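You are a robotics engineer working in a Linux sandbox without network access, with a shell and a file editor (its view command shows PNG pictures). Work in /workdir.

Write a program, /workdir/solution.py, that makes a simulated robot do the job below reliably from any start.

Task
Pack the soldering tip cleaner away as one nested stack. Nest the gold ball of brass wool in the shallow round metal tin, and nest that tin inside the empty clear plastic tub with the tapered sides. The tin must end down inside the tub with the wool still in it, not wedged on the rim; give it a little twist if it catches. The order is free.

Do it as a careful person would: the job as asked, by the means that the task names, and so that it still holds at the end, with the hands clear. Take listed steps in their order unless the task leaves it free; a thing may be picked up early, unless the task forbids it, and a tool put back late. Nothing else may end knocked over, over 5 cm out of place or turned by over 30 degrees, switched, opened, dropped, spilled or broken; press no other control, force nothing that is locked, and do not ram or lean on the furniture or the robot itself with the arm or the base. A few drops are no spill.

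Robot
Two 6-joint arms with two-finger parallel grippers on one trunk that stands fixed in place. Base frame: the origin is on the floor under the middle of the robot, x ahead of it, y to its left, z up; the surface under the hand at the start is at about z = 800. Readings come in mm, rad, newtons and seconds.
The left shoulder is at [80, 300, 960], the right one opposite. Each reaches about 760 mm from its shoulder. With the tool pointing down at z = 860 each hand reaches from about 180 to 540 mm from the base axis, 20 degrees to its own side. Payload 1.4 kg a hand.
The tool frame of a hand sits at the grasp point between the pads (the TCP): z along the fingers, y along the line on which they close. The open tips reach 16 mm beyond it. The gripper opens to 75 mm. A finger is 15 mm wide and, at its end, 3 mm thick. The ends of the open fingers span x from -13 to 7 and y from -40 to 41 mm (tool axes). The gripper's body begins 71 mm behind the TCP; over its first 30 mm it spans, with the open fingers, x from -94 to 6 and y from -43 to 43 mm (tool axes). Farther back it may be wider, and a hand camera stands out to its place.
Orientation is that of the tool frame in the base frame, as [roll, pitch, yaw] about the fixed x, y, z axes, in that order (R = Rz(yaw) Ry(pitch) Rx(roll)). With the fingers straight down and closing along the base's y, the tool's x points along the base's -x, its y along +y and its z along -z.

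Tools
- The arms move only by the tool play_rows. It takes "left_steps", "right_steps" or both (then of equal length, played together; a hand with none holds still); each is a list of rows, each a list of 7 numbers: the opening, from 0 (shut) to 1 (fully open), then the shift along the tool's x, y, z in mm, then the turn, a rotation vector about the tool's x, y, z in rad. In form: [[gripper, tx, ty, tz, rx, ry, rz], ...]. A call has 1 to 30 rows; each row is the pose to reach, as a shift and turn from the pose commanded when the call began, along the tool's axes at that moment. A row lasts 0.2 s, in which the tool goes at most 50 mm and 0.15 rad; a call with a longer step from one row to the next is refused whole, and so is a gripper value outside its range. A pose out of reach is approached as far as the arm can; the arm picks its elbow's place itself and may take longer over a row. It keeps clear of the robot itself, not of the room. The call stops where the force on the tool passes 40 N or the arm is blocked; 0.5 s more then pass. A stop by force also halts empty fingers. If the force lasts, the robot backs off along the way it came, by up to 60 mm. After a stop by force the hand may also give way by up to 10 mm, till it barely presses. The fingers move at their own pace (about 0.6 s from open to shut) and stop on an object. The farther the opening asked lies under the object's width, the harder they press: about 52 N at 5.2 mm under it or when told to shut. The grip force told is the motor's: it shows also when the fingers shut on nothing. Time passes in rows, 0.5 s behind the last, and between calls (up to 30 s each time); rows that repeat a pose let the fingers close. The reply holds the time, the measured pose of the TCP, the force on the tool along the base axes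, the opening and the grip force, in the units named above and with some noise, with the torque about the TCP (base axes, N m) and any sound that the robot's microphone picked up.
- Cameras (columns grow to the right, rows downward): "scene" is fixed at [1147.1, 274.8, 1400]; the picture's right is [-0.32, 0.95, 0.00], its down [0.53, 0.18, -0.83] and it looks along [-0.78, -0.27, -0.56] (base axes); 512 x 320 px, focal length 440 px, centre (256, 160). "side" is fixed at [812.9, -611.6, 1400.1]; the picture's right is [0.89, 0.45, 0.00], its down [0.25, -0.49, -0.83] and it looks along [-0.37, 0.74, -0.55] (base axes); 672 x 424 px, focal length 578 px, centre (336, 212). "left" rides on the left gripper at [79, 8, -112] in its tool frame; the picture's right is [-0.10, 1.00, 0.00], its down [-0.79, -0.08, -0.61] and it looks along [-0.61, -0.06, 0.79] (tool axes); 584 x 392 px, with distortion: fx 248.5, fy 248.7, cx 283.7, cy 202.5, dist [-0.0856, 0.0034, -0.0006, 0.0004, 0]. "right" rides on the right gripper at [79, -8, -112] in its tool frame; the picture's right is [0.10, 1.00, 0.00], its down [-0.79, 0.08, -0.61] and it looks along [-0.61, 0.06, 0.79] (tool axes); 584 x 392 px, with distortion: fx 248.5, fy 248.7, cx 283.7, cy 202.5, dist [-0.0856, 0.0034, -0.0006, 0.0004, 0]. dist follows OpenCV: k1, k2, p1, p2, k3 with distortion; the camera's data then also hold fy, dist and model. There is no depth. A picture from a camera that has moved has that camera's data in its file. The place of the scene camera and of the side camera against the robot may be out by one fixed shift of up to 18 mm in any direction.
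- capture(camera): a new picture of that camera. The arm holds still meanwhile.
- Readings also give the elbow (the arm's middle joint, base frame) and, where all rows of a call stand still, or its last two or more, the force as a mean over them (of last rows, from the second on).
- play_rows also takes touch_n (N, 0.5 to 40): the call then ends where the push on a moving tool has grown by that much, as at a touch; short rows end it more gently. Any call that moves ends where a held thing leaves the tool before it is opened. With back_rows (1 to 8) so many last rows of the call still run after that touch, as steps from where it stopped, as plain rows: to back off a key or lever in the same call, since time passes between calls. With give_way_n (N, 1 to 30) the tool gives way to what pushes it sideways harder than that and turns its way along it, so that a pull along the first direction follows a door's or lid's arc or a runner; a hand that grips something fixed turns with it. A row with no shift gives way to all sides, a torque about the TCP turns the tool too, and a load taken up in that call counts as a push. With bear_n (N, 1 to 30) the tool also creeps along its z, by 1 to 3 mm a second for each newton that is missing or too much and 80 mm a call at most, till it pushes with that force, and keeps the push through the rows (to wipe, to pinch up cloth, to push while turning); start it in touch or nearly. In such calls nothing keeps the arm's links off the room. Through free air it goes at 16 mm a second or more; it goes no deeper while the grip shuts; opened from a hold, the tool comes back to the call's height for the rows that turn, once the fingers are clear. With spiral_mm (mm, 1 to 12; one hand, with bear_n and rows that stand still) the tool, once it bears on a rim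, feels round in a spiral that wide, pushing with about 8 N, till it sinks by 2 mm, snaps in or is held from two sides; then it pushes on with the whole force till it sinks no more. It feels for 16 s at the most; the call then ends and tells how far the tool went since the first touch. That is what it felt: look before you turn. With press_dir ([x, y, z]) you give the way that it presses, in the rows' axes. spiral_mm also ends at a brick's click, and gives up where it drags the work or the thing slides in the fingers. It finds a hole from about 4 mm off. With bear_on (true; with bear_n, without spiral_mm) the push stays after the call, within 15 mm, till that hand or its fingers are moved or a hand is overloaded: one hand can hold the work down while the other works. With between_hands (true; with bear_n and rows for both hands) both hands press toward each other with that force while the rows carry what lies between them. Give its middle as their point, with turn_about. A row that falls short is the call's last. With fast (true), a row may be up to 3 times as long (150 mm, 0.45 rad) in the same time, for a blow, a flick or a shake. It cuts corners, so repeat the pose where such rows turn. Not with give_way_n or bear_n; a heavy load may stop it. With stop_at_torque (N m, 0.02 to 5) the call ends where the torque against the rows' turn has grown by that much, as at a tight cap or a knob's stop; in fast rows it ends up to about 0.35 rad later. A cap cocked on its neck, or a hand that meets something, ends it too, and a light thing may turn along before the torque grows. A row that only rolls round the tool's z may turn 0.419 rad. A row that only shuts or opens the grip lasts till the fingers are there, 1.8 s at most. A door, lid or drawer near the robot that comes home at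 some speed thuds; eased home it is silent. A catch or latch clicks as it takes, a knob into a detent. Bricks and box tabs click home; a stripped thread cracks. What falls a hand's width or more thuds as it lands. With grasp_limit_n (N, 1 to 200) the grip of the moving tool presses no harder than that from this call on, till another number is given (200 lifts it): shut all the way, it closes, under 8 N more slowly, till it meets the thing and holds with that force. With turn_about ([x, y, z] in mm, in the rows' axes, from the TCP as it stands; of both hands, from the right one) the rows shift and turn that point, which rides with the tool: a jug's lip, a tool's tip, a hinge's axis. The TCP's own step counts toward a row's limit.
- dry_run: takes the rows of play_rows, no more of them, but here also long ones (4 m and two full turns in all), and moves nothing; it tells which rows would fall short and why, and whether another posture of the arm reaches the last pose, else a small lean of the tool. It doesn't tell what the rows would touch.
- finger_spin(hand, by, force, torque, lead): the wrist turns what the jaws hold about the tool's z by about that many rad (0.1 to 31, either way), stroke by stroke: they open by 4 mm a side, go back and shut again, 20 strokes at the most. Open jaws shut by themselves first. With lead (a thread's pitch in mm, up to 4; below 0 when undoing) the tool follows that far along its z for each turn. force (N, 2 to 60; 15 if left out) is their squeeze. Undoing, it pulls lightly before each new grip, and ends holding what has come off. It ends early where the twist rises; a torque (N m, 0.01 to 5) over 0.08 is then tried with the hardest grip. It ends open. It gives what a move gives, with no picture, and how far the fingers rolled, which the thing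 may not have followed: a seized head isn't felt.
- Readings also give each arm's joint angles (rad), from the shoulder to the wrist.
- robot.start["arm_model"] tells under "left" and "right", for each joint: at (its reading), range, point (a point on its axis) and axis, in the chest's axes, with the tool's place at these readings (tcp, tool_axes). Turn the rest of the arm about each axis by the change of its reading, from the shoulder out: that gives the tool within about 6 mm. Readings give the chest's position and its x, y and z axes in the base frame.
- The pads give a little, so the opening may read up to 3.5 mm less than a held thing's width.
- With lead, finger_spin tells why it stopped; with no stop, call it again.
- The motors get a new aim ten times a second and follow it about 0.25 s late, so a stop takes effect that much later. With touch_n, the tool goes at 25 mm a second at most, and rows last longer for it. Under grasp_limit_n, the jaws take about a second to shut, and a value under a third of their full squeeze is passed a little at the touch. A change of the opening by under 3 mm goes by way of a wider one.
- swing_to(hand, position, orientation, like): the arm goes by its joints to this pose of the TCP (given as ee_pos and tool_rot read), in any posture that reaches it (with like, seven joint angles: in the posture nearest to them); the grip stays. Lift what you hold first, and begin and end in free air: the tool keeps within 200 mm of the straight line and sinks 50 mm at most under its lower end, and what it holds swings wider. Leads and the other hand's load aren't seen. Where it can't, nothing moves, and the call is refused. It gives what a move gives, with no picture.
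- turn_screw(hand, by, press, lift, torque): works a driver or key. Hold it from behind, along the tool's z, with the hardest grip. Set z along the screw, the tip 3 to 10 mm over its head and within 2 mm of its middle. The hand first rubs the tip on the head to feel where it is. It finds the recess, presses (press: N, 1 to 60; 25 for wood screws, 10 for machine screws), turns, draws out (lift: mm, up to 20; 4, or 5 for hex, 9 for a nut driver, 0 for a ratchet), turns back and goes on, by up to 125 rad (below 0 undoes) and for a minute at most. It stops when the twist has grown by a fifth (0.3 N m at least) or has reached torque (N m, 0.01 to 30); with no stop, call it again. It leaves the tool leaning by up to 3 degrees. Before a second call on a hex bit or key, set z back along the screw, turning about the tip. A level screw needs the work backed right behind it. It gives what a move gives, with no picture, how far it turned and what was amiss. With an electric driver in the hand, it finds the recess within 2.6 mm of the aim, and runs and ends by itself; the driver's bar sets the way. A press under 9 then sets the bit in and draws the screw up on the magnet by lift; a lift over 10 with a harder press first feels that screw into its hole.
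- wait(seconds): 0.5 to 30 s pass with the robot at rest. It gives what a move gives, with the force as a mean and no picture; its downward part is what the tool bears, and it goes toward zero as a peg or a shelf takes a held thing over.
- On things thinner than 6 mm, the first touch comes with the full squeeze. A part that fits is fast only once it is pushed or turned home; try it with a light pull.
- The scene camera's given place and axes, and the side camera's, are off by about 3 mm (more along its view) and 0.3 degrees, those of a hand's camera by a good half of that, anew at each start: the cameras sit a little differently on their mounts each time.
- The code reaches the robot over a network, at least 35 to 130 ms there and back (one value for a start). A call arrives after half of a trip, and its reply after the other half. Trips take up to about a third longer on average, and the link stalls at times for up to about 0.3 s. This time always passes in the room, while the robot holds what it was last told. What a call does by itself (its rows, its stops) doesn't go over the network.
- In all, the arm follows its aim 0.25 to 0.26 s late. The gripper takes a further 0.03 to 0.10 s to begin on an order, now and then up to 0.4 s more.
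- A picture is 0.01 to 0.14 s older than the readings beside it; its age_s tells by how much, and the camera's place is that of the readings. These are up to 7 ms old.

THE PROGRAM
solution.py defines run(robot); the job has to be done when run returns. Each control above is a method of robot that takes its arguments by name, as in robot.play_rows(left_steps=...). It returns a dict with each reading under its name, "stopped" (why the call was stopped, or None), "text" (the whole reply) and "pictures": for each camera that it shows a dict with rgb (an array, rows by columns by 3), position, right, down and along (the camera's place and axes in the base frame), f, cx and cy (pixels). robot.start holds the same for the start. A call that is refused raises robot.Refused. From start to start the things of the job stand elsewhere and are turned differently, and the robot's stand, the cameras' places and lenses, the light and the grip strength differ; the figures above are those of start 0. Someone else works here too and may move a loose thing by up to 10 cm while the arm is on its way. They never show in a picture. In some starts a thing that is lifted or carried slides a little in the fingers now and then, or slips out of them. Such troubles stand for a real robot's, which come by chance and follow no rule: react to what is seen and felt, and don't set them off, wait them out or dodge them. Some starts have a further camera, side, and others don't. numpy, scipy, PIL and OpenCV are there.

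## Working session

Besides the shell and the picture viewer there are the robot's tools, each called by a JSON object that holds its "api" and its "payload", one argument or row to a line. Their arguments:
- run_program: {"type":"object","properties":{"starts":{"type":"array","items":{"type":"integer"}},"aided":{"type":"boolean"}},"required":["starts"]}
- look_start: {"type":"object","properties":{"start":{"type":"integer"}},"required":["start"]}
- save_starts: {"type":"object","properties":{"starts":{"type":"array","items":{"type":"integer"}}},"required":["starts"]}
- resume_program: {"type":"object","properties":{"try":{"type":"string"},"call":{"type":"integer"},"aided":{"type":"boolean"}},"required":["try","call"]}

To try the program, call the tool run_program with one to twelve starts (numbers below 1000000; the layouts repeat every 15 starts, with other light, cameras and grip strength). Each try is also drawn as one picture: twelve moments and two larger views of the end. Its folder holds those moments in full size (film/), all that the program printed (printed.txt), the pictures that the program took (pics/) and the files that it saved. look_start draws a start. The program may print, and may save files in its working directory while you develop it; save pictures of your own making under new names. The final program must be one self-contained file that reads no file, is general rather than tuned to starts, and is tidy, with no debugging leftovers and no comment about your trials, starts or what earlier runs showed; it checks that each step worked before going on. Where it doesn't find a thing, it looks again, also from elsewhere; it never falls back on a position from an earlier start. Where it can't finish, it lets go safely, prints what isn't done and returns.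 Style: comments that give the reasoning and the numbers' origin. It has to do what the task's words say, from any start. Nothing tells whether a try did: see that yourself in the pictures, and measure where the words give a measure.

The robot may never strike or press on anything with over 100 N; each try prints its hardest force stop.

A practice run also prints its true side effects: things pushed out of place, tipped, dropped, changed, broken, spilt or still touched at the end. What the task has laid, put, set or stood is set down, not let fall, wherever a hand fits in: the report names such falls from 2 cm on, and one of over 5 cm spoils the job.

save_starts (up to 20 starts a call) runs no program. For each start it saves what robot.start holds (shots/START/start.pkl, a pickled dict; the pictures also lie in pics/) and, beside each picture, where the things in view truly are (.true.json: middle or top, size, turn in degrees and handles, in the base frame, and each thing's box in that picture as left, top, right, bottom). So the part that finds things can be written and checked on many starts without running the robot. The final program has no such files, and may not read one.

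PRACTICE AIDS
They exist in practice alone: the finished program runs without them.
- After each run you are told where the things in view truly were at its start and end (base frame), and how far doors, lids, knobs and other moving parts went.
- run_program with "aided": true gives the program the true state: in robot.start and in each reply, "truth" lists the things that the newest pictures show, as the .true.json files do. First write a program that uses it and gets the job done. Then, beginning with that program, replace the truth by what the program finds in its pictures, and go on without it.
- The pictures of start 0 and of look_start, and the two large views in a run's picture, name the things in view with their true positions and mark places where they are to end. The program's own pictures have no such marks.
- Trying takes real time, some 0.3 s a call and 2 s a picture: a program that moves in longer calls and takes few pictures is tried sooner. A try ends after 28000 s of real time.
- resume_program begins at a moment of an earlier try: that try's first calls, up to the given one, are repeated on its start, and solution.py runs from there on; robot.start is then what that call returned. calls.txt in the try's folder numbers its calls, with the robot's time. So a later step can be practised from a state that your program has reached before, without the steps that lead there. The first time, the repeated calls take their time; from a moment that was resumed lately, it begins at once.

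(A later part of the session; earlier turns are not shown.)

{"api": "run_program", "payload": {
  "starts": [53,54,55,56,57,58,59,60,61,62,63,64],
  "aided": true
}}

```text
start 53: the program ran to its end; ended at 144 s after 125 calls; force stops 0; side effects: none; picture: runs/049_start53/film.png
truly, at the start (base frame, mm): brass wool middle [623.0, -115.0, 813.0], turned -57.0 degrees; tip cleaner tin middle [617.0, 13.0, 812.0], turned -81.0 degrees; plastic tub middle [642.0, 123.0, 824.0], turned -137.0 degrees; rechargeable battery middle [508.0, 326.0, 828.0], turned -15.0 degrees; rechargeable battery middle [510.0, 348.0, 828.0], turned -38.0 degrees; rechargeable battery middle [511.0, 369.0, 828.0], turned -61.0 degrees; cross-head terminal screw middle [523.0, -256.0, 828.0], turned to 0.0 degrees (shut 0.0, open 340.0); rechargeable battery middle [513.0, 391.0, 828.0], turned -84.0 degrees; cleaning brush middle [515.0, -380.0, 817.0], turned -78.0 degrees; battery rack middle [512.0, 380.0, 808.0], turned -94.0 degrees; terminal block middle [525.0, -240.0, 813.0], turned -97.0 degrees; slotted terminal screw middle [527.0, -224.0, 828.0], turned to 0.0 degrees (shut 0.0, open 340.0); rechargeable battery middle [514.0, 412.0, 828.0], turned -107.0 degrees; repair form pad middle [529.0, 226.0, 803.0], turned -97.0 degrees; rechargeable battery middle [516.0, 434.0, 828.0], turned -130.0 degrees; lid middle [610.0, -350.0, 847.0], turned -120.0 degrees
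truly, at the end (base frame, mm): brass wool middle [642.0, 125.0, 821.0], turned -37.0 degrees; tip cleaner tin middle [642.0, 125.0, 816.0], turned -69.0 degrees; plastic tub middle [642.0, 124.0, 824.0], turned -137.0 degrees; rechargeable battery middle [508.0, 326.0, 828.0], turned -15.0 degrees; rechargeable battery middle [510.0, 348.0, 828.0], turned -38.0 degrees; cross-head terminal screw middle [523.0, -256.0, 828.0], turned to 0.0 degrees (shut 0.0, open 340.0); rechargeable battery middle [511.0, 369.0, 828.0], turned -61.0 degrees; cleaning brush middle [515.0, -380.0, 817.0], turned -78.0 degrees; rechargeable battery middle [513.0, 391.0, 828.0], turned -84.0 degrees; battery rack middle [512.0, 380.0, 808.0], turned -94.0 degrees; terminal block middle [525.0, -240.0, 813.0], turned -97.0 degrees; slotted terminal screw middle [527.0, -224.0, 828.0], turned to 0.0 degrees (shut 0.0, open 340.0); rechargeable battery middle [514.0, 412.0, 828.0], turned -107.0 degrees; repair form pad middle [529.0, 226.0, 803.0], turned -97.0 degrees; rechargeable battery middle [516.0, 434.0, 828.0], turned -130.0 degrees; lid middle [610.0, -350.0, 847.0], turned -120.0 degrees
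truly, parts that move: cross-head terminal screw turns from 0 (shut) to 340 (open) degrees: 0 at the start, 0 to 0 on the way, 0 at the end; slotted terminal screw turns from 0 (shut) to 340 (open) degrees: 0 at the start, 0 to 0 on the way, 0 at the end; pouch zip slides from 0 (shut) to 110 (open) mm: 0 at the start, 0 to 0 on the way, 0 at the end; bit case latch turns from 0 (shut) to 75 (open) degrees: 0 at the start, 0 to 0 on the way, 0 at the end; bit case lid turns from 0 (shut) to 150 (open) degrees: -0 at the start, -0 to -0 on the way, -0 at the end
The wool is in the tin, and the tin is in the tub.

start 54: the program ran to its end; ended at 165 s after 133 calls; force stops 0; side effects: none; picture: runs/049_start54/film.png
truly, at the start (base frame, mm): brass wool middle [655.0, -72.0, 813.0], turned -93.0 degrees; tip cleaner tin middle [630.0, 50.0, 812.0], turned -90.0 degrees; plastic tub middle [642.0, 173.0, 824.0], turned -137.0 degrees; cleaning brush middle [515.0, -330.0, 817.0], turned -78.0 degrees; rechargeable battery middle [508.0, 376.0, 828.0], turned -15.0 degrees; repair form pad middle [529.0, 276.0, 803.0], turned -97.0 degrees; rechargeable battery middle [510.0, 398.0, 828.0], turned -38.0 degrees; cross-head terminal screw middle [523.0, -206.0, 828.0], turned to 0.0 degrees (shut 0.0, open 340.0); rechargeable battery middle [511.0, 419.0, 828.0], turned -61.0 degrees; terminal block middle [525.0, -190.0, 813.0], turned -97.0 degrees; slotted terminal screw middle [527.0, -174.0, 828.0], turned to 0.0 degrees (shut 0.0, open 340.0); battery rack middle [512.0, 430.0, 808.0], turned -94.0 degrees; rechargeable battery middle [513.0, 441.0, 828.0], turned -84.0 degrees; rechargeable battery middle [514.0, 462.0,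 828.0], turned -107.0 degrees; lid middle [610.0, -300.0, 847.0], turned -120.0 degrees; flux jar middle [610.0, -300.0, 825.0], turned -120.0 degrees
truly, at the end (base frame, mm): brass wool middle [641.0, 177.0, 821.0], turned -19.0 degrees; tip cleaner tin middle [642.0, 177.0, 816.0], turned -82.0 degrees; plastic tub middle [642.0, 176.0, 824.0], turned -137.0 degrees; cleaning brush middle [515.0, -330.0, 817.0], turned -78.0 degrees; rechargeable battery middle [508.0, 376.0, 828.0], turned -15.0 degrees; repair form pad middle [529.0, 276.0, 803.0], turned -97.0 degrees; rechargeable battery middle [510.0, 398.0, 828.0], turned -38.0 degrees; cross-head terminal screw middle [523.0, -206.0, 828.0], turned to 0.0 degrees (shut 0.0, open 340.0); rechargeable battery middle [511.0, 419.0, 828.0], turned -61.0 degrees; terminal block middle [525.0, -190.0, 813.0], turned -97.0 degrees; slotted terminal screw middle [527.0, -174.0, 828.0], turned to 0.0 degrees (shut 0.0, open 340.0); battery rack middle [512.0, 430.0, 808.0], turned -94.0 degrees; rechargeable battery middle [513.0, 441.0, 828.0], turned -84.0 degrees; rechargeable battery middle [514.0, 462.0, 828.0], turned -107.0 degrees; lid middle [610.0, -300.0, 847.0], turned -120.0 degrees; flux jar middle [610.0, -300.0, 825.0], turned -120.0 degrees
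truly, parts that move: cross-head terminal screw turns from 0 (shut) to 340 (open) degrees: 0 at the start, 0 to 0 on the way, 0 at the end; slotted terminal screw turns from 0 (shut) to 340 (open) degrees: 0 at the start, 0 to 0 on the way, 0 at the end; pouch zip slides from 0 (shut) to 110 (open) mm: 0 at the start, 0 to 0 on the way, 0 at the end; tool pouch lid turns from 0 (shut) to 160 (open) degrees: -0 at the start, -0 to -0 on the way, -0 at the end; bit case latch turns from 0 (shut) to 75 (open) degrees: 0 at the start, 0 to 0 on the way, 0 at the end; bit case lid turns from 0 (shut) to 150 (open) degrees: -0 at the start, -0 to -0 on the way, -0 at the end
The wool is in the tin, and the tin is in the tub.

start 55: the program ran to its end; ended at 147 s after 125 calls; force stops 0; side effects: none; picture: runs/049_start55/film.png
truly, at the start (base frame, mm): brass wool middle [659.0, 1.0, 813.0], turned 178.0 degrees; tip cleaner tin middle [575.0, 79.0, 812.0], turned -3.0 degrees; plastic tub middle [692.0, 123.0, 824.0], turned -137.0 degrees; rechargeable battery middle [558.0, 326.0, 828.0], turned -15.0 degrees; rechargeable battery middle [560.0, 348.0, 828.0], turned -38.0 degrees; rechargeable battery middle [561.0, 369.0, 828.0], turned -61.0 degrees; cross-head terminal screw middle [573.0, -256.0, 828.0], turned to 0.0 degrees (shut 0.0, open 340.0); cleaning brush middle [565.0, -380.0, 817.0], turned -78.0 degrees; rechargeable battery middle [563.0, 391.0, 828.0], turned -84.0 degrees; battery rack middle [562.0, 380.0, 808.0], turned -94.0 degrees; terminal block middle [575.0, -240.0, 813.0], turned -97.0 degrees; slotted terminal screw middle [577.0, -224.0, 828.0], turned to 0.0 degrees (shut 0.0, open 340.0); rechargeable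 battery middle [564.0, 412.0, 828.0], turned -107.0 degrees; repair form pad middle [579.0, 226.0, 803.0], turned -97.0 degrees; rechargeable battery middle [566.0, 434.0, 828.0], turned -130.0 degrees; lid middle [660.0, -350.0, 847.0], turned -120.0 degrees
truly, at the end (base frame, mm): brass wool middle [691.0, 125.0, 821.0], turned -174.0 degrees; tip cleaner tin middle [691.0, 126.0, 816.0], turned 4.0 degrees; plastic tub middle [691.0, 124.0, 824.0], turned -138.0 degrees; rechargeable battery middle [558.0, 326.0, 828.0], turned -15.0 degrees; rechargeable battery middle [560.0, 348.0, 828.0], turned -38.0 degrees; rechargeable battery middle [561.0, 369.0, 828.0], turned -61.0 degrees; cross-head terminal screw middle [573.0, -256.0, 828.0], turned to 0.0 degrees (shut 0.0, open 340.0); cleaning brush middle [565.0, -380.0, 817.0], turned -78.0 degrees; rechargeable battery middle [563.0, 391.0, 828.0], turned -84.0 degrees; battery rack middle [562.0, 380.0, 808.0], turned -94.0 degrees; terminal block middle [575.0, -240.0, 813.0], turned -97.0 degrees; slotted terminal screw middle [577.0, -224.0, 828.0], turned to 0.0 degrees (shut 0.0, open 340.0); rechargeable battery middle [564.0, 412.0, 828.0], turned -107.0 degrees; repair form pad middle [579.0, 226.0, 803.0], turned -97.0 degrees; rechargeable battery middle [566.0, 434.0, 828.0], turned -130.0 degrees; lid middle [660.0, -350.0, 847.0], turned -120.0 degrees
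truly, parts that move: cross-head terminal screw turns from 0 (shut) to 340 (open) degrees: 0 at the start, 0 to 0 on the way, 0 at the end; slotted terminal screw turns from 0 (shut) to 340 (open) degrees: 0 at the start, 0 to 0 on the way, 0 at the end; pouch zip slides from 0 (shut) to 110 (open) mm: 0 at the start, 0 to 0 on the way, 0 at the end; bit case lid turns from 0 (shut) to 150 (open) degrees: -0 at the start, -0 to -0 on the way, -0 at the end; bit case latch turns from 0 (shut) to 75 (open) degrees: 0 at the start, 0 to 0 on the way, 0 at the end
The wool is in the tin, and the tin is in the tub.

start 56: the program ran to its end; ended at 162 s after 134 calls; force stops 0; side effects: none; picture: runs/049_start56/film.png
truly, at the start (base frame, mm): brass wool middle [650.0, -110.0, 813.0], turned -90.0 degrees; tip cleaner tin middle [614.0, 8.0, 812.0], turned -24.0 degrees; plastic tub middle [642.0, 123.0, 824.0], turned -137.0 degrees; rechargeable battery middle [508.0, 326.0, 828.0], turned -15.0 degrees; rechargeable battery middle [510.0, 348.0, 828.0], turned -38.0 degrees; cross-head terminal screw middle [523.0, -256.0, 828.0], turned to 0.0 degrees (shut 0.0, open 340.0); cleaning brush middle [515.0, -380.0, 817.0], turned -78.0 degrees; battery rack middle [512.0, 380.0, 808.0], turned -94.0 degrees; terminal block middle [525.0, -240.0, 813.0], turned -97.0 degrees; slotted terminal screw middle [527.0, -224.0, 828.0], turned to 0.0 degrees (shut 0.0, open 340.0); repair form pad middle [529.0, 226.0, 803.0], turned -97.0 degrees; tool drawer middle [423.0, 330.0, 680.0], slid to 0.0 (shut 0.0, open 300.0); lid middle [610.0, -350.0, 847.0], turned -120.0 degrees; flux jar middle [610.0, -350.0, 825.0], turned -120.0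 degrees; radio board middle [535.0, -115.0, 809.0], turned -114.0 degrees; stripped cable end middle [631.0, -207.0, 820.0], turned -70.0 degrees
truly, at the end (base frame, mm): brass wool middle [643.0, 128.0, 821.0], turned -74.0 degrees; tip cleaner tin middle [642.0, 127.0, 816.0], turned -14.0 degrees; plastic tub middle [642.0, 126.0, 824.0], turned -138.0 degrees; cross-head terminal screw middle [523.0, -256.0, 828.0], turned to 0.0 degrees (shut 0.0, open 340.0); cleaning brush middle [515.0, -380.0, 817.0], turned -78.0 degrees; battery rack middle [512.0, 380.0, 808.0], turned -94.0 degrees; terminal block middle [525.0, -240.0, 813.0], turned -97.0 degrees; slotted terminal screw middle [527.0, -224.0, 828.0], turned to 0.0 degrees (shut 0.0, open 340.0); repair form pad middle [529.0, 226.0, 803.0], turned -97.0 degrees; tool drawer middle [423.0, 330.0, 680.0], slid to 0.0 (shut 0.0, open 300.0); lid middle [610.0, -350.0, 847.0], turned -120.0 degrees; flux jar middle [610.0, -350.0, 825.0], turned -120.0 degrees; radio board middle [535.0, -115.0, 809.0], turned -114.0 degrees; stripped cable end middle [631.0, -207.0, 820.0], turned -70.0 degrees; cable lug block middle [640.0, -230.0, 812.0], turned -70.0 degrees; sponge middle [512.0, 530.0, 816.0]
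truly, parts that move: cross-head terminal screw turns from 0 (shut) to 340 (open) degrees: 0 at the start, 0 to 0 on the way, 0 at the end; slotted terminal screw turns from 0 (shut) to 340 (open) degrees: 0 at the start, 0 to 0 on the way, 0 at the end; tool drawer slides from 0 (shut) to 300 (open) mm: 0 at the start, 0 to 0 on the way, 0 at the end; pouch zip slides from 0 (shut) to 110 (open) mm: 0 at the start, 0 to 0 on the way, 0 at the end; tool pouch lid turns from 0 (shut) to 160 (open) degrees: -0 at the start, -0 to -0 on the way, -0 at the end; bit case latch turns from 0 (shut) to 75 (open) degrees: 0 at the start, 0 to 0 on the way, 0 at the end; bit case lid turns from 0 (shut) to 150 (open) degrees: -0 at the start, -0 to -0 on the way, -0 at the end
The wool is in the tin, and the tin is in the tub.

start 57: the program ran to its end; ended at 143 s after 121 calls; force stops 0; side effects: none; picture: runs/049_start57/film.png
truly, at the start (base frame, mm): brass wool middle [616.0, -132.0, 813.0], turned -7.0 degrees; tip cleaner tin middle [630.0, 0.0, 812.0], turned -90.0 degrees; plastic tub middle [642.0, 123.0, 824.0], turned -137.0 degrees; rechargeable battery middle [508.0, 326.0, 828.0], turned -15.0 degrees; rechargeable battery middle [510.0, 348.0, 828.0], turned -38.0 degrees; rechargeable battery middle [511.0, 369.0, 828.0], turned -61.0 degrees; cleaning brush middle [515.0, -380.0, 817.0], turned -78.0 degrees; rechargeable battery middle [513.0, 391.0, 828.0], turned -84.0 degrees; battery rack middle [512.0, 380.0, 808.0], turned -94.0 degrees; terminal block middle [525.0, -240.0, 813.0], turned -97.0 degrees; rechargeable battery middle [514.0, 412.0, 828.0], turned -107.0 degrees; repair form pad middle [529.0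, 226.0, 803.0], turned -97.0 degrees; rechargeable battery middle [516.0, 434.0, 828.0], turned -130.0 degrees; lid middle [610.0, -350.0, 847.0], turned -120.0 degrees; flux jar middle [610.0, -350.0, 825.0], turned -120.0 degrees; radio board middle [535.0, -115.0, 809.0], turned -114.0 degrees
truly, at the end (base frame, mm): brass wool middle [641.0, 124.0, 821.0], turned 12.0 degrees; tip cleaner tin middle [640.0, 124.0, 816.0], turned -80.0 degrees; plastic tub middle [643.0, 123.0, 824.0], turned -136.0 degrees; rechargeable battery middle [508.0, 326.0, 828.0], turned -15.0 degrees; rechargeable battery middle [510.0, 348.0, 828.0], turned -38.0 degrees; cross-head terminal screw middle [523.0, -256.0, 828.0], turned to 0.0 degrees (shut 0.0, open 340.0); rechargeable battery middle [511.0, 369.0, 828.0], turned -61.0 degrees; cleaning brush middle [515.0, -380.0, 817.0], turned -78.0 degrees; rechargeable battery middle [513.0, 391.0, 828.0], turned -84.0 degrees; terminal block middle [525.0, -240.0, 813.0], turned -97.0 degrees; battery rack middle [512.0, 380.0, 808.0], turned -94.0 degrees; slotted terminal screw middle [527.0, -224.0, 828.0], turned to 0.0 degrees (shut 0.0, open 340.0); rechargeable battery middle [514.0, 412.0, 828.0], turned -107.0 degrees; repair form pad middle [529.0, 226.0, 803.0], turned -97.0 degrees; rechargeable battery middle [516.0, 434.0, 828.0], turned -130.0 degrees; lid middle [610.0, -350.0, 847.0], turned -120.0 degrees
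truly, parts that move: slotted terminal screw turns from 0 (shut) to 340 (open) degrees: 0 at the start, 0 to 0 on the way, 0 at the end; cross-head terminal screw turns from 0 (shut) to 340 (open) degrees: 0 at the start, 0 to 0 on the way, 0 at the end; pouch zip slides from 0 (shut) to 110 (open) mm: 0 at the start, 0 to 0 on the way, 0 at the end; bit case latch turns from 0 (shut) to 75 (open) degrees: 0 at the start, 0 to 0 on the way, 0 at the end; bit case lid turns from 0 (shut) to 150 (open) degrees: -0 at the start, -0 to -0 on the way, -0 at the end
The wool is in the tin, and the tin is in the tub.

start 58: the program ran to its end; ended at 209 s after 171 calls; force stops 0; side effects: none; picture: runs/049_start58/film.png
truly, at the start (base frame, mm): brass wool middle [623.0, -126.0, 813.0], turned -180.0 degrees; tip cleaner tin middle [630.0, 0.0, 812.0], turned -90.0 degrees; plastic tub middle [642.0, 123.0, 824.0], turned -137.0 degrees; rechargeable battery middle [508.0, 326.0, 828.0], turned -15.0 degrees; rechargeable battery middle [510.0, 348.0, 828.0], turned -38.0 degrees; cross-head terminal screw middle [523.0, -256.0, 828.0], turned to 0.0 degrees (shut 0.0, open 340.0); rechargeable battery middle [511.0, 369.0, 828.0], turned -61.0 degrees; cleaning brush middle [515.0, -380.0, 817.0], turned -78.0 degrees; rechargeable battery middle [513.0, 391.0, 828.0], turned -84.0 degrees; terminal block middle [525.0, -240.0, 813.0], turned -97.0 degrees; battery rack middle [512.0, 380.0, 808.0], turned -94.0 degrees; slotted terminal screw middle [527.0, -224.0, 828.0], turned to 0.0 degrees (shut 0.0, open 340.0); rechargeable battery middle [514.0, 412.0, 828.0], turned -107.0 degrees; repair form pad middle [529.0, 226.0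, 803.0], turned -97.0 degrees; rechargeable battery middle [516.0, 434.0, 828.0], turned -130.0 degrees; lid middle [610.0, -350.0, 847.0], turned -120.0 degrees
truly, at the end (base frame, mm): brass wool middle [639.0, 125.0, 821.0], turned -140.0 degrees; tip cleaner tin middle [638.0, 126.0, 816.0], turned -79.0 degrees; plastic tub middle [642.0, 124.0, 824.0], turned -137.0 degrees; rechargeable battery middle [508.0, 326.0, 828.0], turned -15.0 degrees; rechargeable battery middle [510.0, 348.0, 828.0], turned -38.0 degrees; rechargeable battery middle [511.0, 369.0, 828.0], turned -61.0 degrees; cross-head terminal screw middle [523.0, -256.0, 828.0], turned to 0.0 degrees (shut 0.0, open 340.0); rechargeable battery middle [513.0, 391.0, 828.0], turned -84.0 degrees; cleaning brush middle [515.0, -380.0, 817.0], turned -78.0 degrees; battery rack middle [512.0, 380.0, 808.0], turned -94.0 degrees; terminal block middle [525.0, -240.0, 813.0], turned -97.0 degrees; slotted terminal screw middle [527.0, -224.0, 828.0], turned to 0.0 degrees (shut 0.0, open 340.0); rechargeable battery middle [514.0, 412.0, 828.0], turned -107.0 degrees; repair form pad middle [529.0, 226.0, 803.0], turned -97.0 degrees; rechargeable battery middle [516.0, 434.0, 828.0], turned -130.0 degrees; lid middle [610.0, -350.0, 847.0], turned -120.0 degrees
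truly, parts that move: cross-head terminal screw turns from 0 (shut) to 340 (open) degrees: 0 at the start, 0 to 0 on the way, 0 at the end; slotted terminal screw turns from 0 (shut) to 340 (open) degrees: 0 at the start, 0 to 0 on the way, 0 at the end; pouch zip slides from 0 (shut) to 110 (open) mm: 0 at the start, 0 to 0 on the way, 0 at the end; bit case latch turns from 0 (shut) to 75 (open) degrees: 0 at the start, 0 to 0 on the way, 0 at the end; bit case lid turns from 0 (shut) to 150 (open) degrees: -0 at the start, -0 to -0 on the way, -0 at the end
T: the right arm was stopped: stopped in row 8 (right hand): the held thi
The wool is in the tin, and the tin is in the tub.

start 59: the program ran to its end; ended at 231 s after 172 calls; force stops 0; side effects: none; picture: runs/049_start59/film.png
truly, at the start (base frame, mm): brass wool middle [631.0, -62.0, 813.0], turned -2.0 degrees; tip cleaner tin middle [618.0, 49.0, 812.0], turned -91.0 degrees; plastic tub middle [642.0, 173.0, 824.0], turned -137.0 degrees; cleaning brush middle [515.0, -330.0, 817.0], turned -78.0 degrees; rechargeable battery middle [508.0, 376.0, 828.0], turned -15.0 degrees; repair form pad middle [529.0, 276.0, 803.0], turned -97.0 degrees; rechargeable battery middle [510.0, 398.0, 828.0], turned -38.0 degrees; cross-head terminal screw middle [523.0, -206.0, 828.0], turned to 0.0 degrees (shut 0.0, open 340.0); rechargeable battery middle [511.0, 419.0, 828.0], turned -61.0 degrees; terminal block middle [525.0, -190.0, 813.0], turned -97.0 degrees; slotted terminal screw middle [527.0, -174.0, 828.0], turned to 0.0 degrees (shut 0.0, open 340.0); battery rack middle [512.0, 430.0, 808.0], turned -94.0 degrees; rechargeable battery middle [513.0, 441.0,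 828.0], turned -84.0 degrees; rechargeable battery middle [514.0, 462.0, 828.0], turned -107.0 degrees; lid middle [610.0, -300.0, 847.0], turned -120.0 degrees; flux jar middle [610.0, -300.0, 825.0], turned -120.0 degrees
truly, at the end (base frame, mm): brass wool middle [637.0, 177.0, 821.0], turned 6.0 degrees; tip cleaner tin middle [638.0, 176.0, 816.0], turned -84.0 degrees; plastic tub middle [641.0, 174.0, 824.0], turned -138.0 degrees; cleaning brush middle [515.0, -330.0, 817.0], turned -78.0 degrees; rechargeable battery middle [508.0, 376.0, 828.0], turned -15.0 degrees; repair form pad middle [529.0, 276.0, 803.0], turned -97.0 degrees; rechargeable battery middle [510.0, 398.0, 828.0], turned -38.0 degrees; cross-head terminal screw middle [523.0, -206.0, 828.0], turned to 0.0 degrees (shut 0.0, open 340.0); rechargeable battery middle [511.0, 419.0, 828.0], turned -61.0 degrees; terminal block middle [525.0, -190.0, 813.0], turned -97.0 degrees; slotted terminal screw middle [527.0, -174.0, 828.0], turned to 0.0 degrees (shut 0.0, open 340.0); battery rack middle [512.0, 430.0, 808.0], turned -94.0 degrees; rechargeable battery middle [513.0, 441.0, 828.0], turned -84.0 degrees; rechargeable battery middle [514.0, 462.0, 828.0], turned -107.0 degrees; lid middle [610.0, -300.0, 847.0], turned -120.0 degrees; flux jar middle [610.0, -300.0, 825.0], turned -120.0 degrees
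truly, parts that move: cross-head terminal screw turns from 0 (shut) to 340 (open) degrees: 0 at the start, 0 to 0 on the way, 0 at the end; slotted terminal screw turns from 0 (shut) to 340 (open) degrees: 0 at the start, 0 to 0 on the way, 0 at the end; pouch zip slides from 0 (shut) to 110 (open) mm: 0 at the start, 0 to 0 on the way, 0 at the end; tool pouch lid turns from 0 (shut) to 160 (open) degrees: -0 at the start, -0 to -0 on the way, -0 at the end; bit case latch turns from 0 (shut) to 75 (open) degrees: 0 at the start, 0 to 0 on the way, 0 at the end; bit case lid turns from 0 (shut) to 150 (open) degrees: -0 at the start, -0 to -0 on the way, -0 at the end
T: the left arm was stopped: stopped in row 10 (left hand): the held thin
The wool is in the tin, and the tin is in the tub.

start 60: the program ran to its end; ended at 214 s after 166 calls; force stops 0; side effects: none; picture: runs/049_start60/film.png
truly, at the start (base frame, mm): brass wool middle [623.0, -120.0, 813.0], turned -136.0 degrees; tip cleaner tin middle [630.0, 0.0, 812.0], turned -90.0 degrees; plastic tub middle [642.0, 123.0, 824.0], turned -137.0 degrees; rechargeable battery middle [508.0, 326.0, 828.0], turned -15.0 degrees; rechargeable battery middle [510.0, 348.0, 828.0], turned -38.0 degrees; cross-head terminal screw middle [523.0, -256.0, 828.0], turned to 0.0 degrees (shut 0.0, open 340.0); rechargeable battery middle [511.0, 369.0, 828.0], turned -61.0 degrees; cleaning brush middle [515.0, -380.0, 817.0], turned -78.0 degrees; rechargeable battery middle [513.0, 391.0, 828.0], turned -84.0 degrees; terminal block middle [525.0, -240.0, 813.0], turned -97.0 degrees; slotted terminal screw middle [527.0, -224.0, 828.0], turned to 0.0 degrees (shut 0.0, open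 340.0); battery rack middle [512.0, 380.0, 808.0], turned -94.0 degrees; rechargeable battery middle [514.0, 412.0, 828.0], turned -107.0 degrees; repair form pad middle [529.0, 226.0, 803.0], turned -97.0 degrees; rechargeable battery middle [516.0, 434.0, 828.0], turned -130.0 degrees; lid middle [610.0, -350.0, 847.0], turned -120.0 degrees
truly, at the end (base frame, mm): brass wool middle [639.0, 125.0, 821.0], turned -109.0 degrees; tip cleaner tin middle [639.0, 125.0, 816.0], turned -79.0 degrees; plastic tub middle [642.0, 123.0, 824.0], turned -137.0 degrees; rechargeable battery middle [508.0, 326.0, 828.0], turned -15.0 degrees; rechargeable battery middle [510.0, 348.0, 828.0], turned -38.0 degrees; cross-head terminal screw middle [523.0, -256.0, 828.0], turned to 0.0 degrees (shut 0.0, open 340.0); rechargeable battery middle [511.0, 369.0, 828.0], turned -61.0 degrees; cleaning brush middle [515.0, -380.0, 817.0], turned -78.0 degrees; rechargeable battery middle [513.0, 391.0, 828.0], turned -84.0 degrees; terminal block middle [525.0, -240.0, 813.0], turned -97.0 degrees; slotted terminal screw middle [527.0, -224.0, 828.0], turned to 0.0 degrees (shut 0.0, open 340.0); battery rack middle [512.0, 380.0, 808.0], turned -94.0 degrees; rechargeable battery middle [514.0, 412.0, 828.0], turned -107.0 degrees; repair form pad middle [529.0, 226.0, 803.0], turned -97.0 degrees; rechargeable battery middle [516.0, 434.0, 828.0], turned -130.0 degrees; lid middle [610.0, -350.0, 847.0], turned -120.0 degrees
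truly, parts that move: cross-head terminal screw turns from 0 (shut) to 340 (open) degrees: 0 at the start, 0 to 0 on the way, 0 at the end; slotted terminal screw turns from 0 (shut) to 340 (open) degrees: 0 at the start, 0 to 0 on the way, 0 at the end; pouch zip slides from 0 (shut) to 110 (open) mm: 0 at the start, 0 to 0 on the way, 0 at the end; tool pouch lid turns from 0 (shut) to 160 (open) degrees: -0 at the start, -0 to -0 on the way, -0 at the end; bit case latch turns from 0 (shut) to 75 (open) degrees: 0 at the start, 0 to 0 on the way, 0 at the end; bit case lid turns from 0 (shut) to 150 (open) degrees: -0 at the start, -0 to -0 on the way, -0 at the end
T: the wool has been moved
The wool is in the tin, and the tin is in the tub.

start 61: the program ran to its end; ended at 164 s after 128 calls; force stops 0; side effects: none; picture: runs/049_start61/film.png
truly, at the start (base frame, mm): brass wool middle [650.0, -60.0, 813.0], turned -90.0 degrees; tip cleaner tin middle [612.0, 38.0, 812.0], turned 103.0 degrees; plastic tub middle [642.0, 173.0, 824.0], turned -137.0 degrees; cleaning brush middle [515.0, -330.0, 817.0], turned -78.0 degrees; rechargeable battery middle [508.0, 376.0, 828.0], turned -15.0 degrees; repair form pad middle [529.0, 276.0, 803.0], turned -97.0 degrees; rechargeable battery middle [510.0, 398.0, 828.0], turned -38.0 degrees; cross-head terminal screw middle [523.0, -206.0, 828.0], turned to 0.0 degrees (shut 0.0, open 340.0); rechargeable battery middle [511.0, 419.0, 828.0], turned -61.0 degrees; terminal block middle [525.0, -190.0, 813.0], turned -97.0 degrees; slotted terminal screw middle [527.0, -174.0, 828.0], turned to 0.0 degrees (shut 0.0, open 340.0); battery rack middle [512.0, 430.0, 808.0],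 turned -94.0 degrees; rechargeable battery middle [513.0, 441.0, 828.0], turned -84.0 degrees; rechargeable battery middle [514.0, 462.0, 828.0], turned -107.0 degrees; lid middle [610.0, -300.0, 847.0], turned -120.0 degrees; flux jar middle [610.0, -300.0, 825.0], turned -120.0 degrees
truly, at the end (base frame, mm): brass wool middle [640.0, 176.0, 821.0], turned -63.0 degrees; tip cleaner tin middle [641.0, 176.0, 816.0], turned 116.0 degrees; plastic tub middle [642.0, 175.0, 824.0], turned -138.0 degrees; cleaning brush middle [515.0, -330.0, 817.0], turned -78.0 degrees; rechargeable battery middle [508.0, 376.0, 828.0], turned -15.0 degrees; repair form pad middle [529.0, 276.0, 803.0], turned -97.0 degrees; rechargeable battery middle [510.0, 398.0, 828.0], turned -38.0 degrees; cross-head terminal screw middle [523.0, -206.0, 828.0], turned to 0.0 degrees (shut 0.0, open 340.0); rechargeable battery middle [511.0, 419.0, 828.0], turned -61.0 degrees; terminal block middle [525.0, -190.0, 813.0], turned -97.0 degrees; slotted terminal screw middle [527.0, -174.0, 828.0], turned to 0.0 degrees (shut 0.0, open 340.0); battery rack middle [512.0, 430.0, 808.0], turned -94.0 degrees; rechargeable battery middle [513.0, 441.0, 828.0], turned -84.0 degrees; rechargeable battery middle [514.0, 462.0, 828.0], turned -107.0 degrees; lid middle [610.0, -300.0, 847.0], turned -120.0 degrees; flux jar middle [610.0, -300.0, 825.0], turned -120.0 degrees
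truly, parts that move: cross-head terminal screw turns from 0 (shut) to 340 (open) degrees: 0 at the start, 0 to 0 on the way, 0 at the end; slotted terminal screw turns from 0 (shut) to 340 (open) degrees: 0 at the start, 0 to 0 on the way, 0 at the end; pouch zip slides from 0 (shut) to 110 (open) mm: 0 at the start, 0 to 0 on the way, 0 at the end; tool pouch lid turns from 0 (shut) to 160 (open) degrees: -0 at the start, -0 to -0 on the way, -0 at the end; bit case latch turns from 0 (shut) to 75 (open) degrees: 0 at the start, 0 to 0 on the way, 0 at the end; bit case lid turns from 0 (shut) to 150 (open) degrees: -0 at the start, -0 to -0 on the way, -0 at the end
The wool is in the tin, and the tin is in the tub.

start 62: the program ran to its end; ended at 155 s after 126 calls; force stops 0; side effects: none; picture: runs/049_start62/film.png
truly, at the start (base frame, mm): brass wool middle [687.0, -185.0, 813.0], turned 178.0 degrees; tip cleaner tin middle [630.0, -50.0, 812.0], turned -90.0 degrees; plastic tub middle [642.0, 73.0, 824.0], turned -137.0 degrees; rechargeable battery middle [510.0, 298.0, 828.0], turned -38.0 degrees; rechargeable battery middle [508.0, 276.0, 828.0], turned -15.0 degrees; rechargeable battery middle [511.0, 319.0, 828.0], turned -61.0 degrees; rechargeable battery middle [513.0, 341.0, 828.0], turned -84.0 degrees; cross-head terminal screw middle [523.0, -306.0, 828.0], turned to 0.0 degrees (shut 0.0, open 340.0); battery rack middle [512.0, 330.0, 808.0], turned -94.0 degrees; slotted terminal screw middle [527.0, -274.0, 828.0], turned to 0.0 degrees (shut 0.0, open 340.0); rechargeable battery middle [514.0, 362.0, 828.0], turned -107.0 degrees; terminal block middle [525.0, -290.0, 813.0], turned -97.0 degrees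; rechargeable battery middle [516.0, 384.0, 828.0], turned -130.0 degrees; cleaning brush middle [515.0, -430.0, 817.0], turned -78.0 degrees; repair form pad middle [529.0, 176.0, 803.0], turned -97.0 degrees; radio board middle [535.0, -165.0, 809.0], turned -114.0 degrees
truly, at the end (base frame, mm): brass wool middle [640.0, 76.0, 821.0], turned -171.0 degrees; tip cleaner tin middle [639.0, 76.0, 816.0], turned -80.0 degrees; plastic tub middle [642.0, 74.0, 824.0], turned -138.0 degrees; rechargeable battery middle [510.0, 298.0, 828.0], turned -38.0 degrees; rechargeable battery middle [508.0, 276.0, 828.0], turned -15.0 degrees; rechargeable battery middle [511.0, 319.0, 828.0], turned -61.0 degrees; cross-head terminal screw middle [523.0, -306.0, 828.0], turned to 0.0 degrees (shut 0.0, open 340.0); rechargeable battery middle [513.0, 341.0, 828.0], turned -84.0 degrees; slotted terminal screw middle [527.0, -274.0, 828.0], turned to 0.0 degrees (shut 0.0, open 340.0); battery rack middle [512.0, 330.0, 808.0], turned -94.0 degrees; terminal block middle [525.0, -290.0, 813.0], turned -97.0 degrees; rechargeable battery middle [514.0, 362.0, 828.0], turned -107.0 degrees; rechargeable battery middle [516.0, 384.0, 828.0], turned -130.0 degrees; cleaning brush middle [515.0, -430.0, 817.0], turned -78.0 degrees; repair form pad middle [529.0, 176.0, 803.0], turned -97.0 degrees; radio board middle [535.0, -165.0, 809.0], turned -114.0 degrees
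truly, parts that move: cross-head terminal screw turns from 0 (shut) to 340 (open) degrees: 0 at the start, 0 to 0 on the way, 0 at the end; slotted terminal screw turns from 0 (shut) to 340 (open) degrees: 0 at the start, 0 to 0 on the way, 0 at the end; pouch zip slides from 0 (shut) to 110 (open) mm: 0 at the start, 0 to 0 on the way, 0 at the end; tool pouch lid turns from 0 (shut) to 160 (open) degrees: -0 at the start, -0 to -0 on the way, -0 at the end; bit case latch turns from 0 (shut) to 75 (open) degrees: 0 at the start, 0 to 0 on the way, 0 at the end; bit case lid turns from 0 (shut) to 150 (open) degrees: -0 at the start, -0 to -0 on the way, -0 at the end
The wool is in the tin, and the tin is in the tub.

start 63: the program ran to its end; ended at 299 s after 249 calls; force stops 0; side effects: none; picture: runs/049_start63/film.png
truly, at the start (base frame, mm): brass wool middle [626.0, 77.0, 813.0], turned -163.0 degrees; tip cleaner tin middle [620.0, -50.0, 812.0], turned 90.0 degrees; plastic tub middle [608.0, -173.0, 824.0], turned 43.0 degrees; orange-ringed screwdriver bit middle [418.0, -328.0, 815.0], turned 46.0 degrees; yellow-ringed screwdriver bit middle [424.0, -334.0, 815.0], turned 46.0 degrees; green-ringed screwdriver bit middle [444.0, -289.0, 815.0], turned 46.0 degrees; cross-head screwdriver middle [400.0, -233.0, 813.0], turned 45.0 degrees; black-ringed screwdriver bit middle [430.0, -340.0, 815.0], turned 46.0 degrees; sticky note middle [467.0, -280.0, 824.0], turned 46.0 degrees; fuse box lid middle [353.0, 368.0, 840.0], turned to -0.0 degrees (shut 0.0, open 110.0); bit case lid middle [468.0, -272.0, 821.0], turned to -0.0 degrees (shut 0.0, open 150.0); fuse box middle [353.0, 368.0, 827.0], turned 0.0 degrees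; bit case middle [466.0, -271.0, 810.0], turned 46.0 degrees; wire offcut middle [361.0, -359.0, 800.0], turned 90.0 degrees; pump plunger middle [328.0, 252.0, 807.0], slid to -0.0 (shut 0.0, open 18.0); soldering iron middle [380.0, 216.0, 817.0], turned 10.0 degrees
truly, at the end (base frame, mm): brass wool middle [607.0, -174.0, 821.0], turned 168.0 degrees; tip cleaner tin middle [606.0, -175.0, 816.0], turned 80.0 degrees; plastic tub middle [608.0, -174.0, 824.0], turned 43.0 degrees; orange-ringed screwdriver bit middle [418.0, -328.0, 815.0], turned 46.0 degrees; yellow-ringed screwdriver bit middle [424.0, -334.0, 815.0], turned 46.0 degrees; green-ringed screwdriver bit middle [444.0, -289.0, 815.0], turned 46.0 degrees; cross-head screwdriver middle [400.0, -233.0, 813.0], turned 45.0 degrees; black-ringed screwdriver bit middle [430.0, -340.0, 815.0], turned 46.0 degrees; fuse box lid middle [353.0, 368.0, 840.0], turned to -0.0 degrees (shut 0.0, open 110.0); sticky note middle [467.0, -280.0, 824.0], turned 46.0 degrees; bit case lid middle [468.0, -272.0, 821.0], turned to -0.0 degrees (shut 0.0, open 150.0); fuse box middle [353.0, 368.0, 827.0], turned 0.0 degrees; bit case middle [466.0, -271.0, 810.0], turned 46.0 degrees; wire offcut middle [361.0, -359.0, 800.0], turned 90.0 degrees; soldering iron middle [380.0, 216.0, 817.0], turned 10.0 degrees; bit case latch middle [492.0, -307.0, 811.0], turned to 0.0 degrees (shut 0.0, open 75.0)
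truly, parts that move: fuse box lid turns from 0 (shut) to 110 (open) degrees: -0 at the start, -0 to -0 on the way, -0 at the end; bit case lid turns from 0 (shut) to 150 (open) degrees: -0 at the start, -0 to -0 on the way, -0 at the end; pump plunger slides from 0 (shut) to 18 (open) mm: -0 at the start, -0 to -0 on the way, -0 at the end; soldering iron switch slides from 0 (shut) to 6 (open) mm: -0 at the start, -0 to -0 on the way, -0 at the end; multimeter dial turns from 0 (shut) to 180 (open) degrees: 0 at the start, 0 to 0 on the way, 0 at the end; heat-sink clip jaw turns from 0 (shut) to 22 (open) degrees: -0 at the start, -0 to -0 on the way, -0 at the end; bit case latch turns from 0 (shut) to 75 (open) degrees: 0 at the start, 0 to 0 on the way, 0 at the end; tool pouch lid turns from 0 (shut) to 160 (open) degrees: -0 at the start, -0 to -0 on the way, -0 at the end
T: the wool has been moved
T: the wool has been moved
The wool is in the tin, and the tin is in the tub.

start 64: the program ran to its end; ended at 164 s after 128 calls; force stops 0; side effects: none; picture: runs/049_start64/film.png
truly, at the start (base frame, mm): brass wool middle [681.0, -78.0, 813.0], turned -85.0 degrees; tip cleaner tin middle [630.0, 50.0, 812.0], turned -90.0 degrees; plastic tub middle [642.0, 173.0, 824.0], turned -137.0 degrees; cleaning brush middle [515.0, -330.0, 817.0], turned -78.0 degrees; rechargeable battery middle [508.0, 376.0, 828.0], turned -15.0 degrees; repair form pad middle [529.0, 276.0, 803.0], turned -97.0 degrees; rechargeable battery middle [510.0, 398.0, 828.0], turned -38.0 degrees; cross-head terminal screw middle [523.0, -206.0, 828.0], turned to 0.0 degrees (shut 0.0, open 340.0); rechargeable battery middle [511.0, 419.0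, 828.0], turned -61.0 degrees; terminal block middle [525.0, -190.0, 813.0], turned -97.0 degrees; slotted terminal screw middle [527.0, -174.0, 828.0], turned to 0.0 degrees (shut 0.0, open 340.0); battery rack middle [512.0, 430.0, 808.0], turned -94.0 degrees; rechargeable battery middle [513.0, 441.0, 828.0], turned -84.0 degrees; rechargeable battery middle [514.0, 462.0, 828.0], turned -107.0 degrees; lid middle [610.0, -300.0, 847.0], turned -120.0 degrees; flux jar middle [610.0, -300.0, 825.0], turned -120.0 degrees
truly, at the end (base frame, mm): brass wool middle [641.0, 173.0, 821.0], turned -64.0 degrees; tip cleaner tin middle [641.0, 173.0, 816.0], turned -88.0 degrees; plastic tub middle [642.0, 174.0, 824.0], turned -137.0 degrees; cleaning brush middle [515.0, -330.0, 817.0], turned -78.0 degrees; rechargeable battery middle [508.0, 376.0, 828.0], turned -15.0 degrees; repair form pad middle [529.0, 276.0, 803.0], turned -97.0 degrees; rechargeable battery middle [510.0, 398.0, 828.0], turned -38.0 degrees; cross-head terminal screw middle [523.0, -206.0, 828.0], turned to 0.0 degrees (shut 0.0, open 340.0); rechargeable battery middle [511.0, 419.0, 828.0], turned -61.0 degrees; terminal block middle [525.0, -190.0, 813.0], turned -97.0 degrees; slotted terminal screw middle [527.0, -174.0, 828.0], turned to 0.0 degrees (shut 0.0, open 340.0); battery rack middle [512.0, 430.0, 808.0], turned -94.0 degrees; rechargeable battery middle [513.0, 441.0, 828.0], turned -84.0 degrees; rechargeable battery middle [514.0, 462.0, 828.0], turned -107.0 degrees; lid middle [610.0, -300.0, 847.0], turned -120.0 degrees; flux jar middle [610.0, -300.0, 825.0], turned -120.0 degrees
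truly, parts that move: cross-head terminal screw turns from 0 (shut) to 340 (open) degrees: 0 at the start, 0 to 0 on the way, 0 at the end; slotted terminal screw turns from 0 (shut) to 340 (open) degrees: 0 at the start, 0 to 0 on the way, 0 at the end; pouch zip slides from 0 (shut) to 110 (open) mm: 0 at the start, 0 to 0 on the way, 0 at the end; tool pouch lid turns from 0 (shut) to 160 (open) degrees: -0 at the start, -0 to -0 on the way, -0 at the end; bit case lid turns from 0 (shut) to 150 (open) degrees: -0 at the start, -0 to -0 on the way, -0 at the end; bit case latch turns from 0 (shut) to 75 (open) degrees: 0 at the start, 0 to 0 on the way, 0 at the end
The wool is in the tin, and the tin is in the tub.
```

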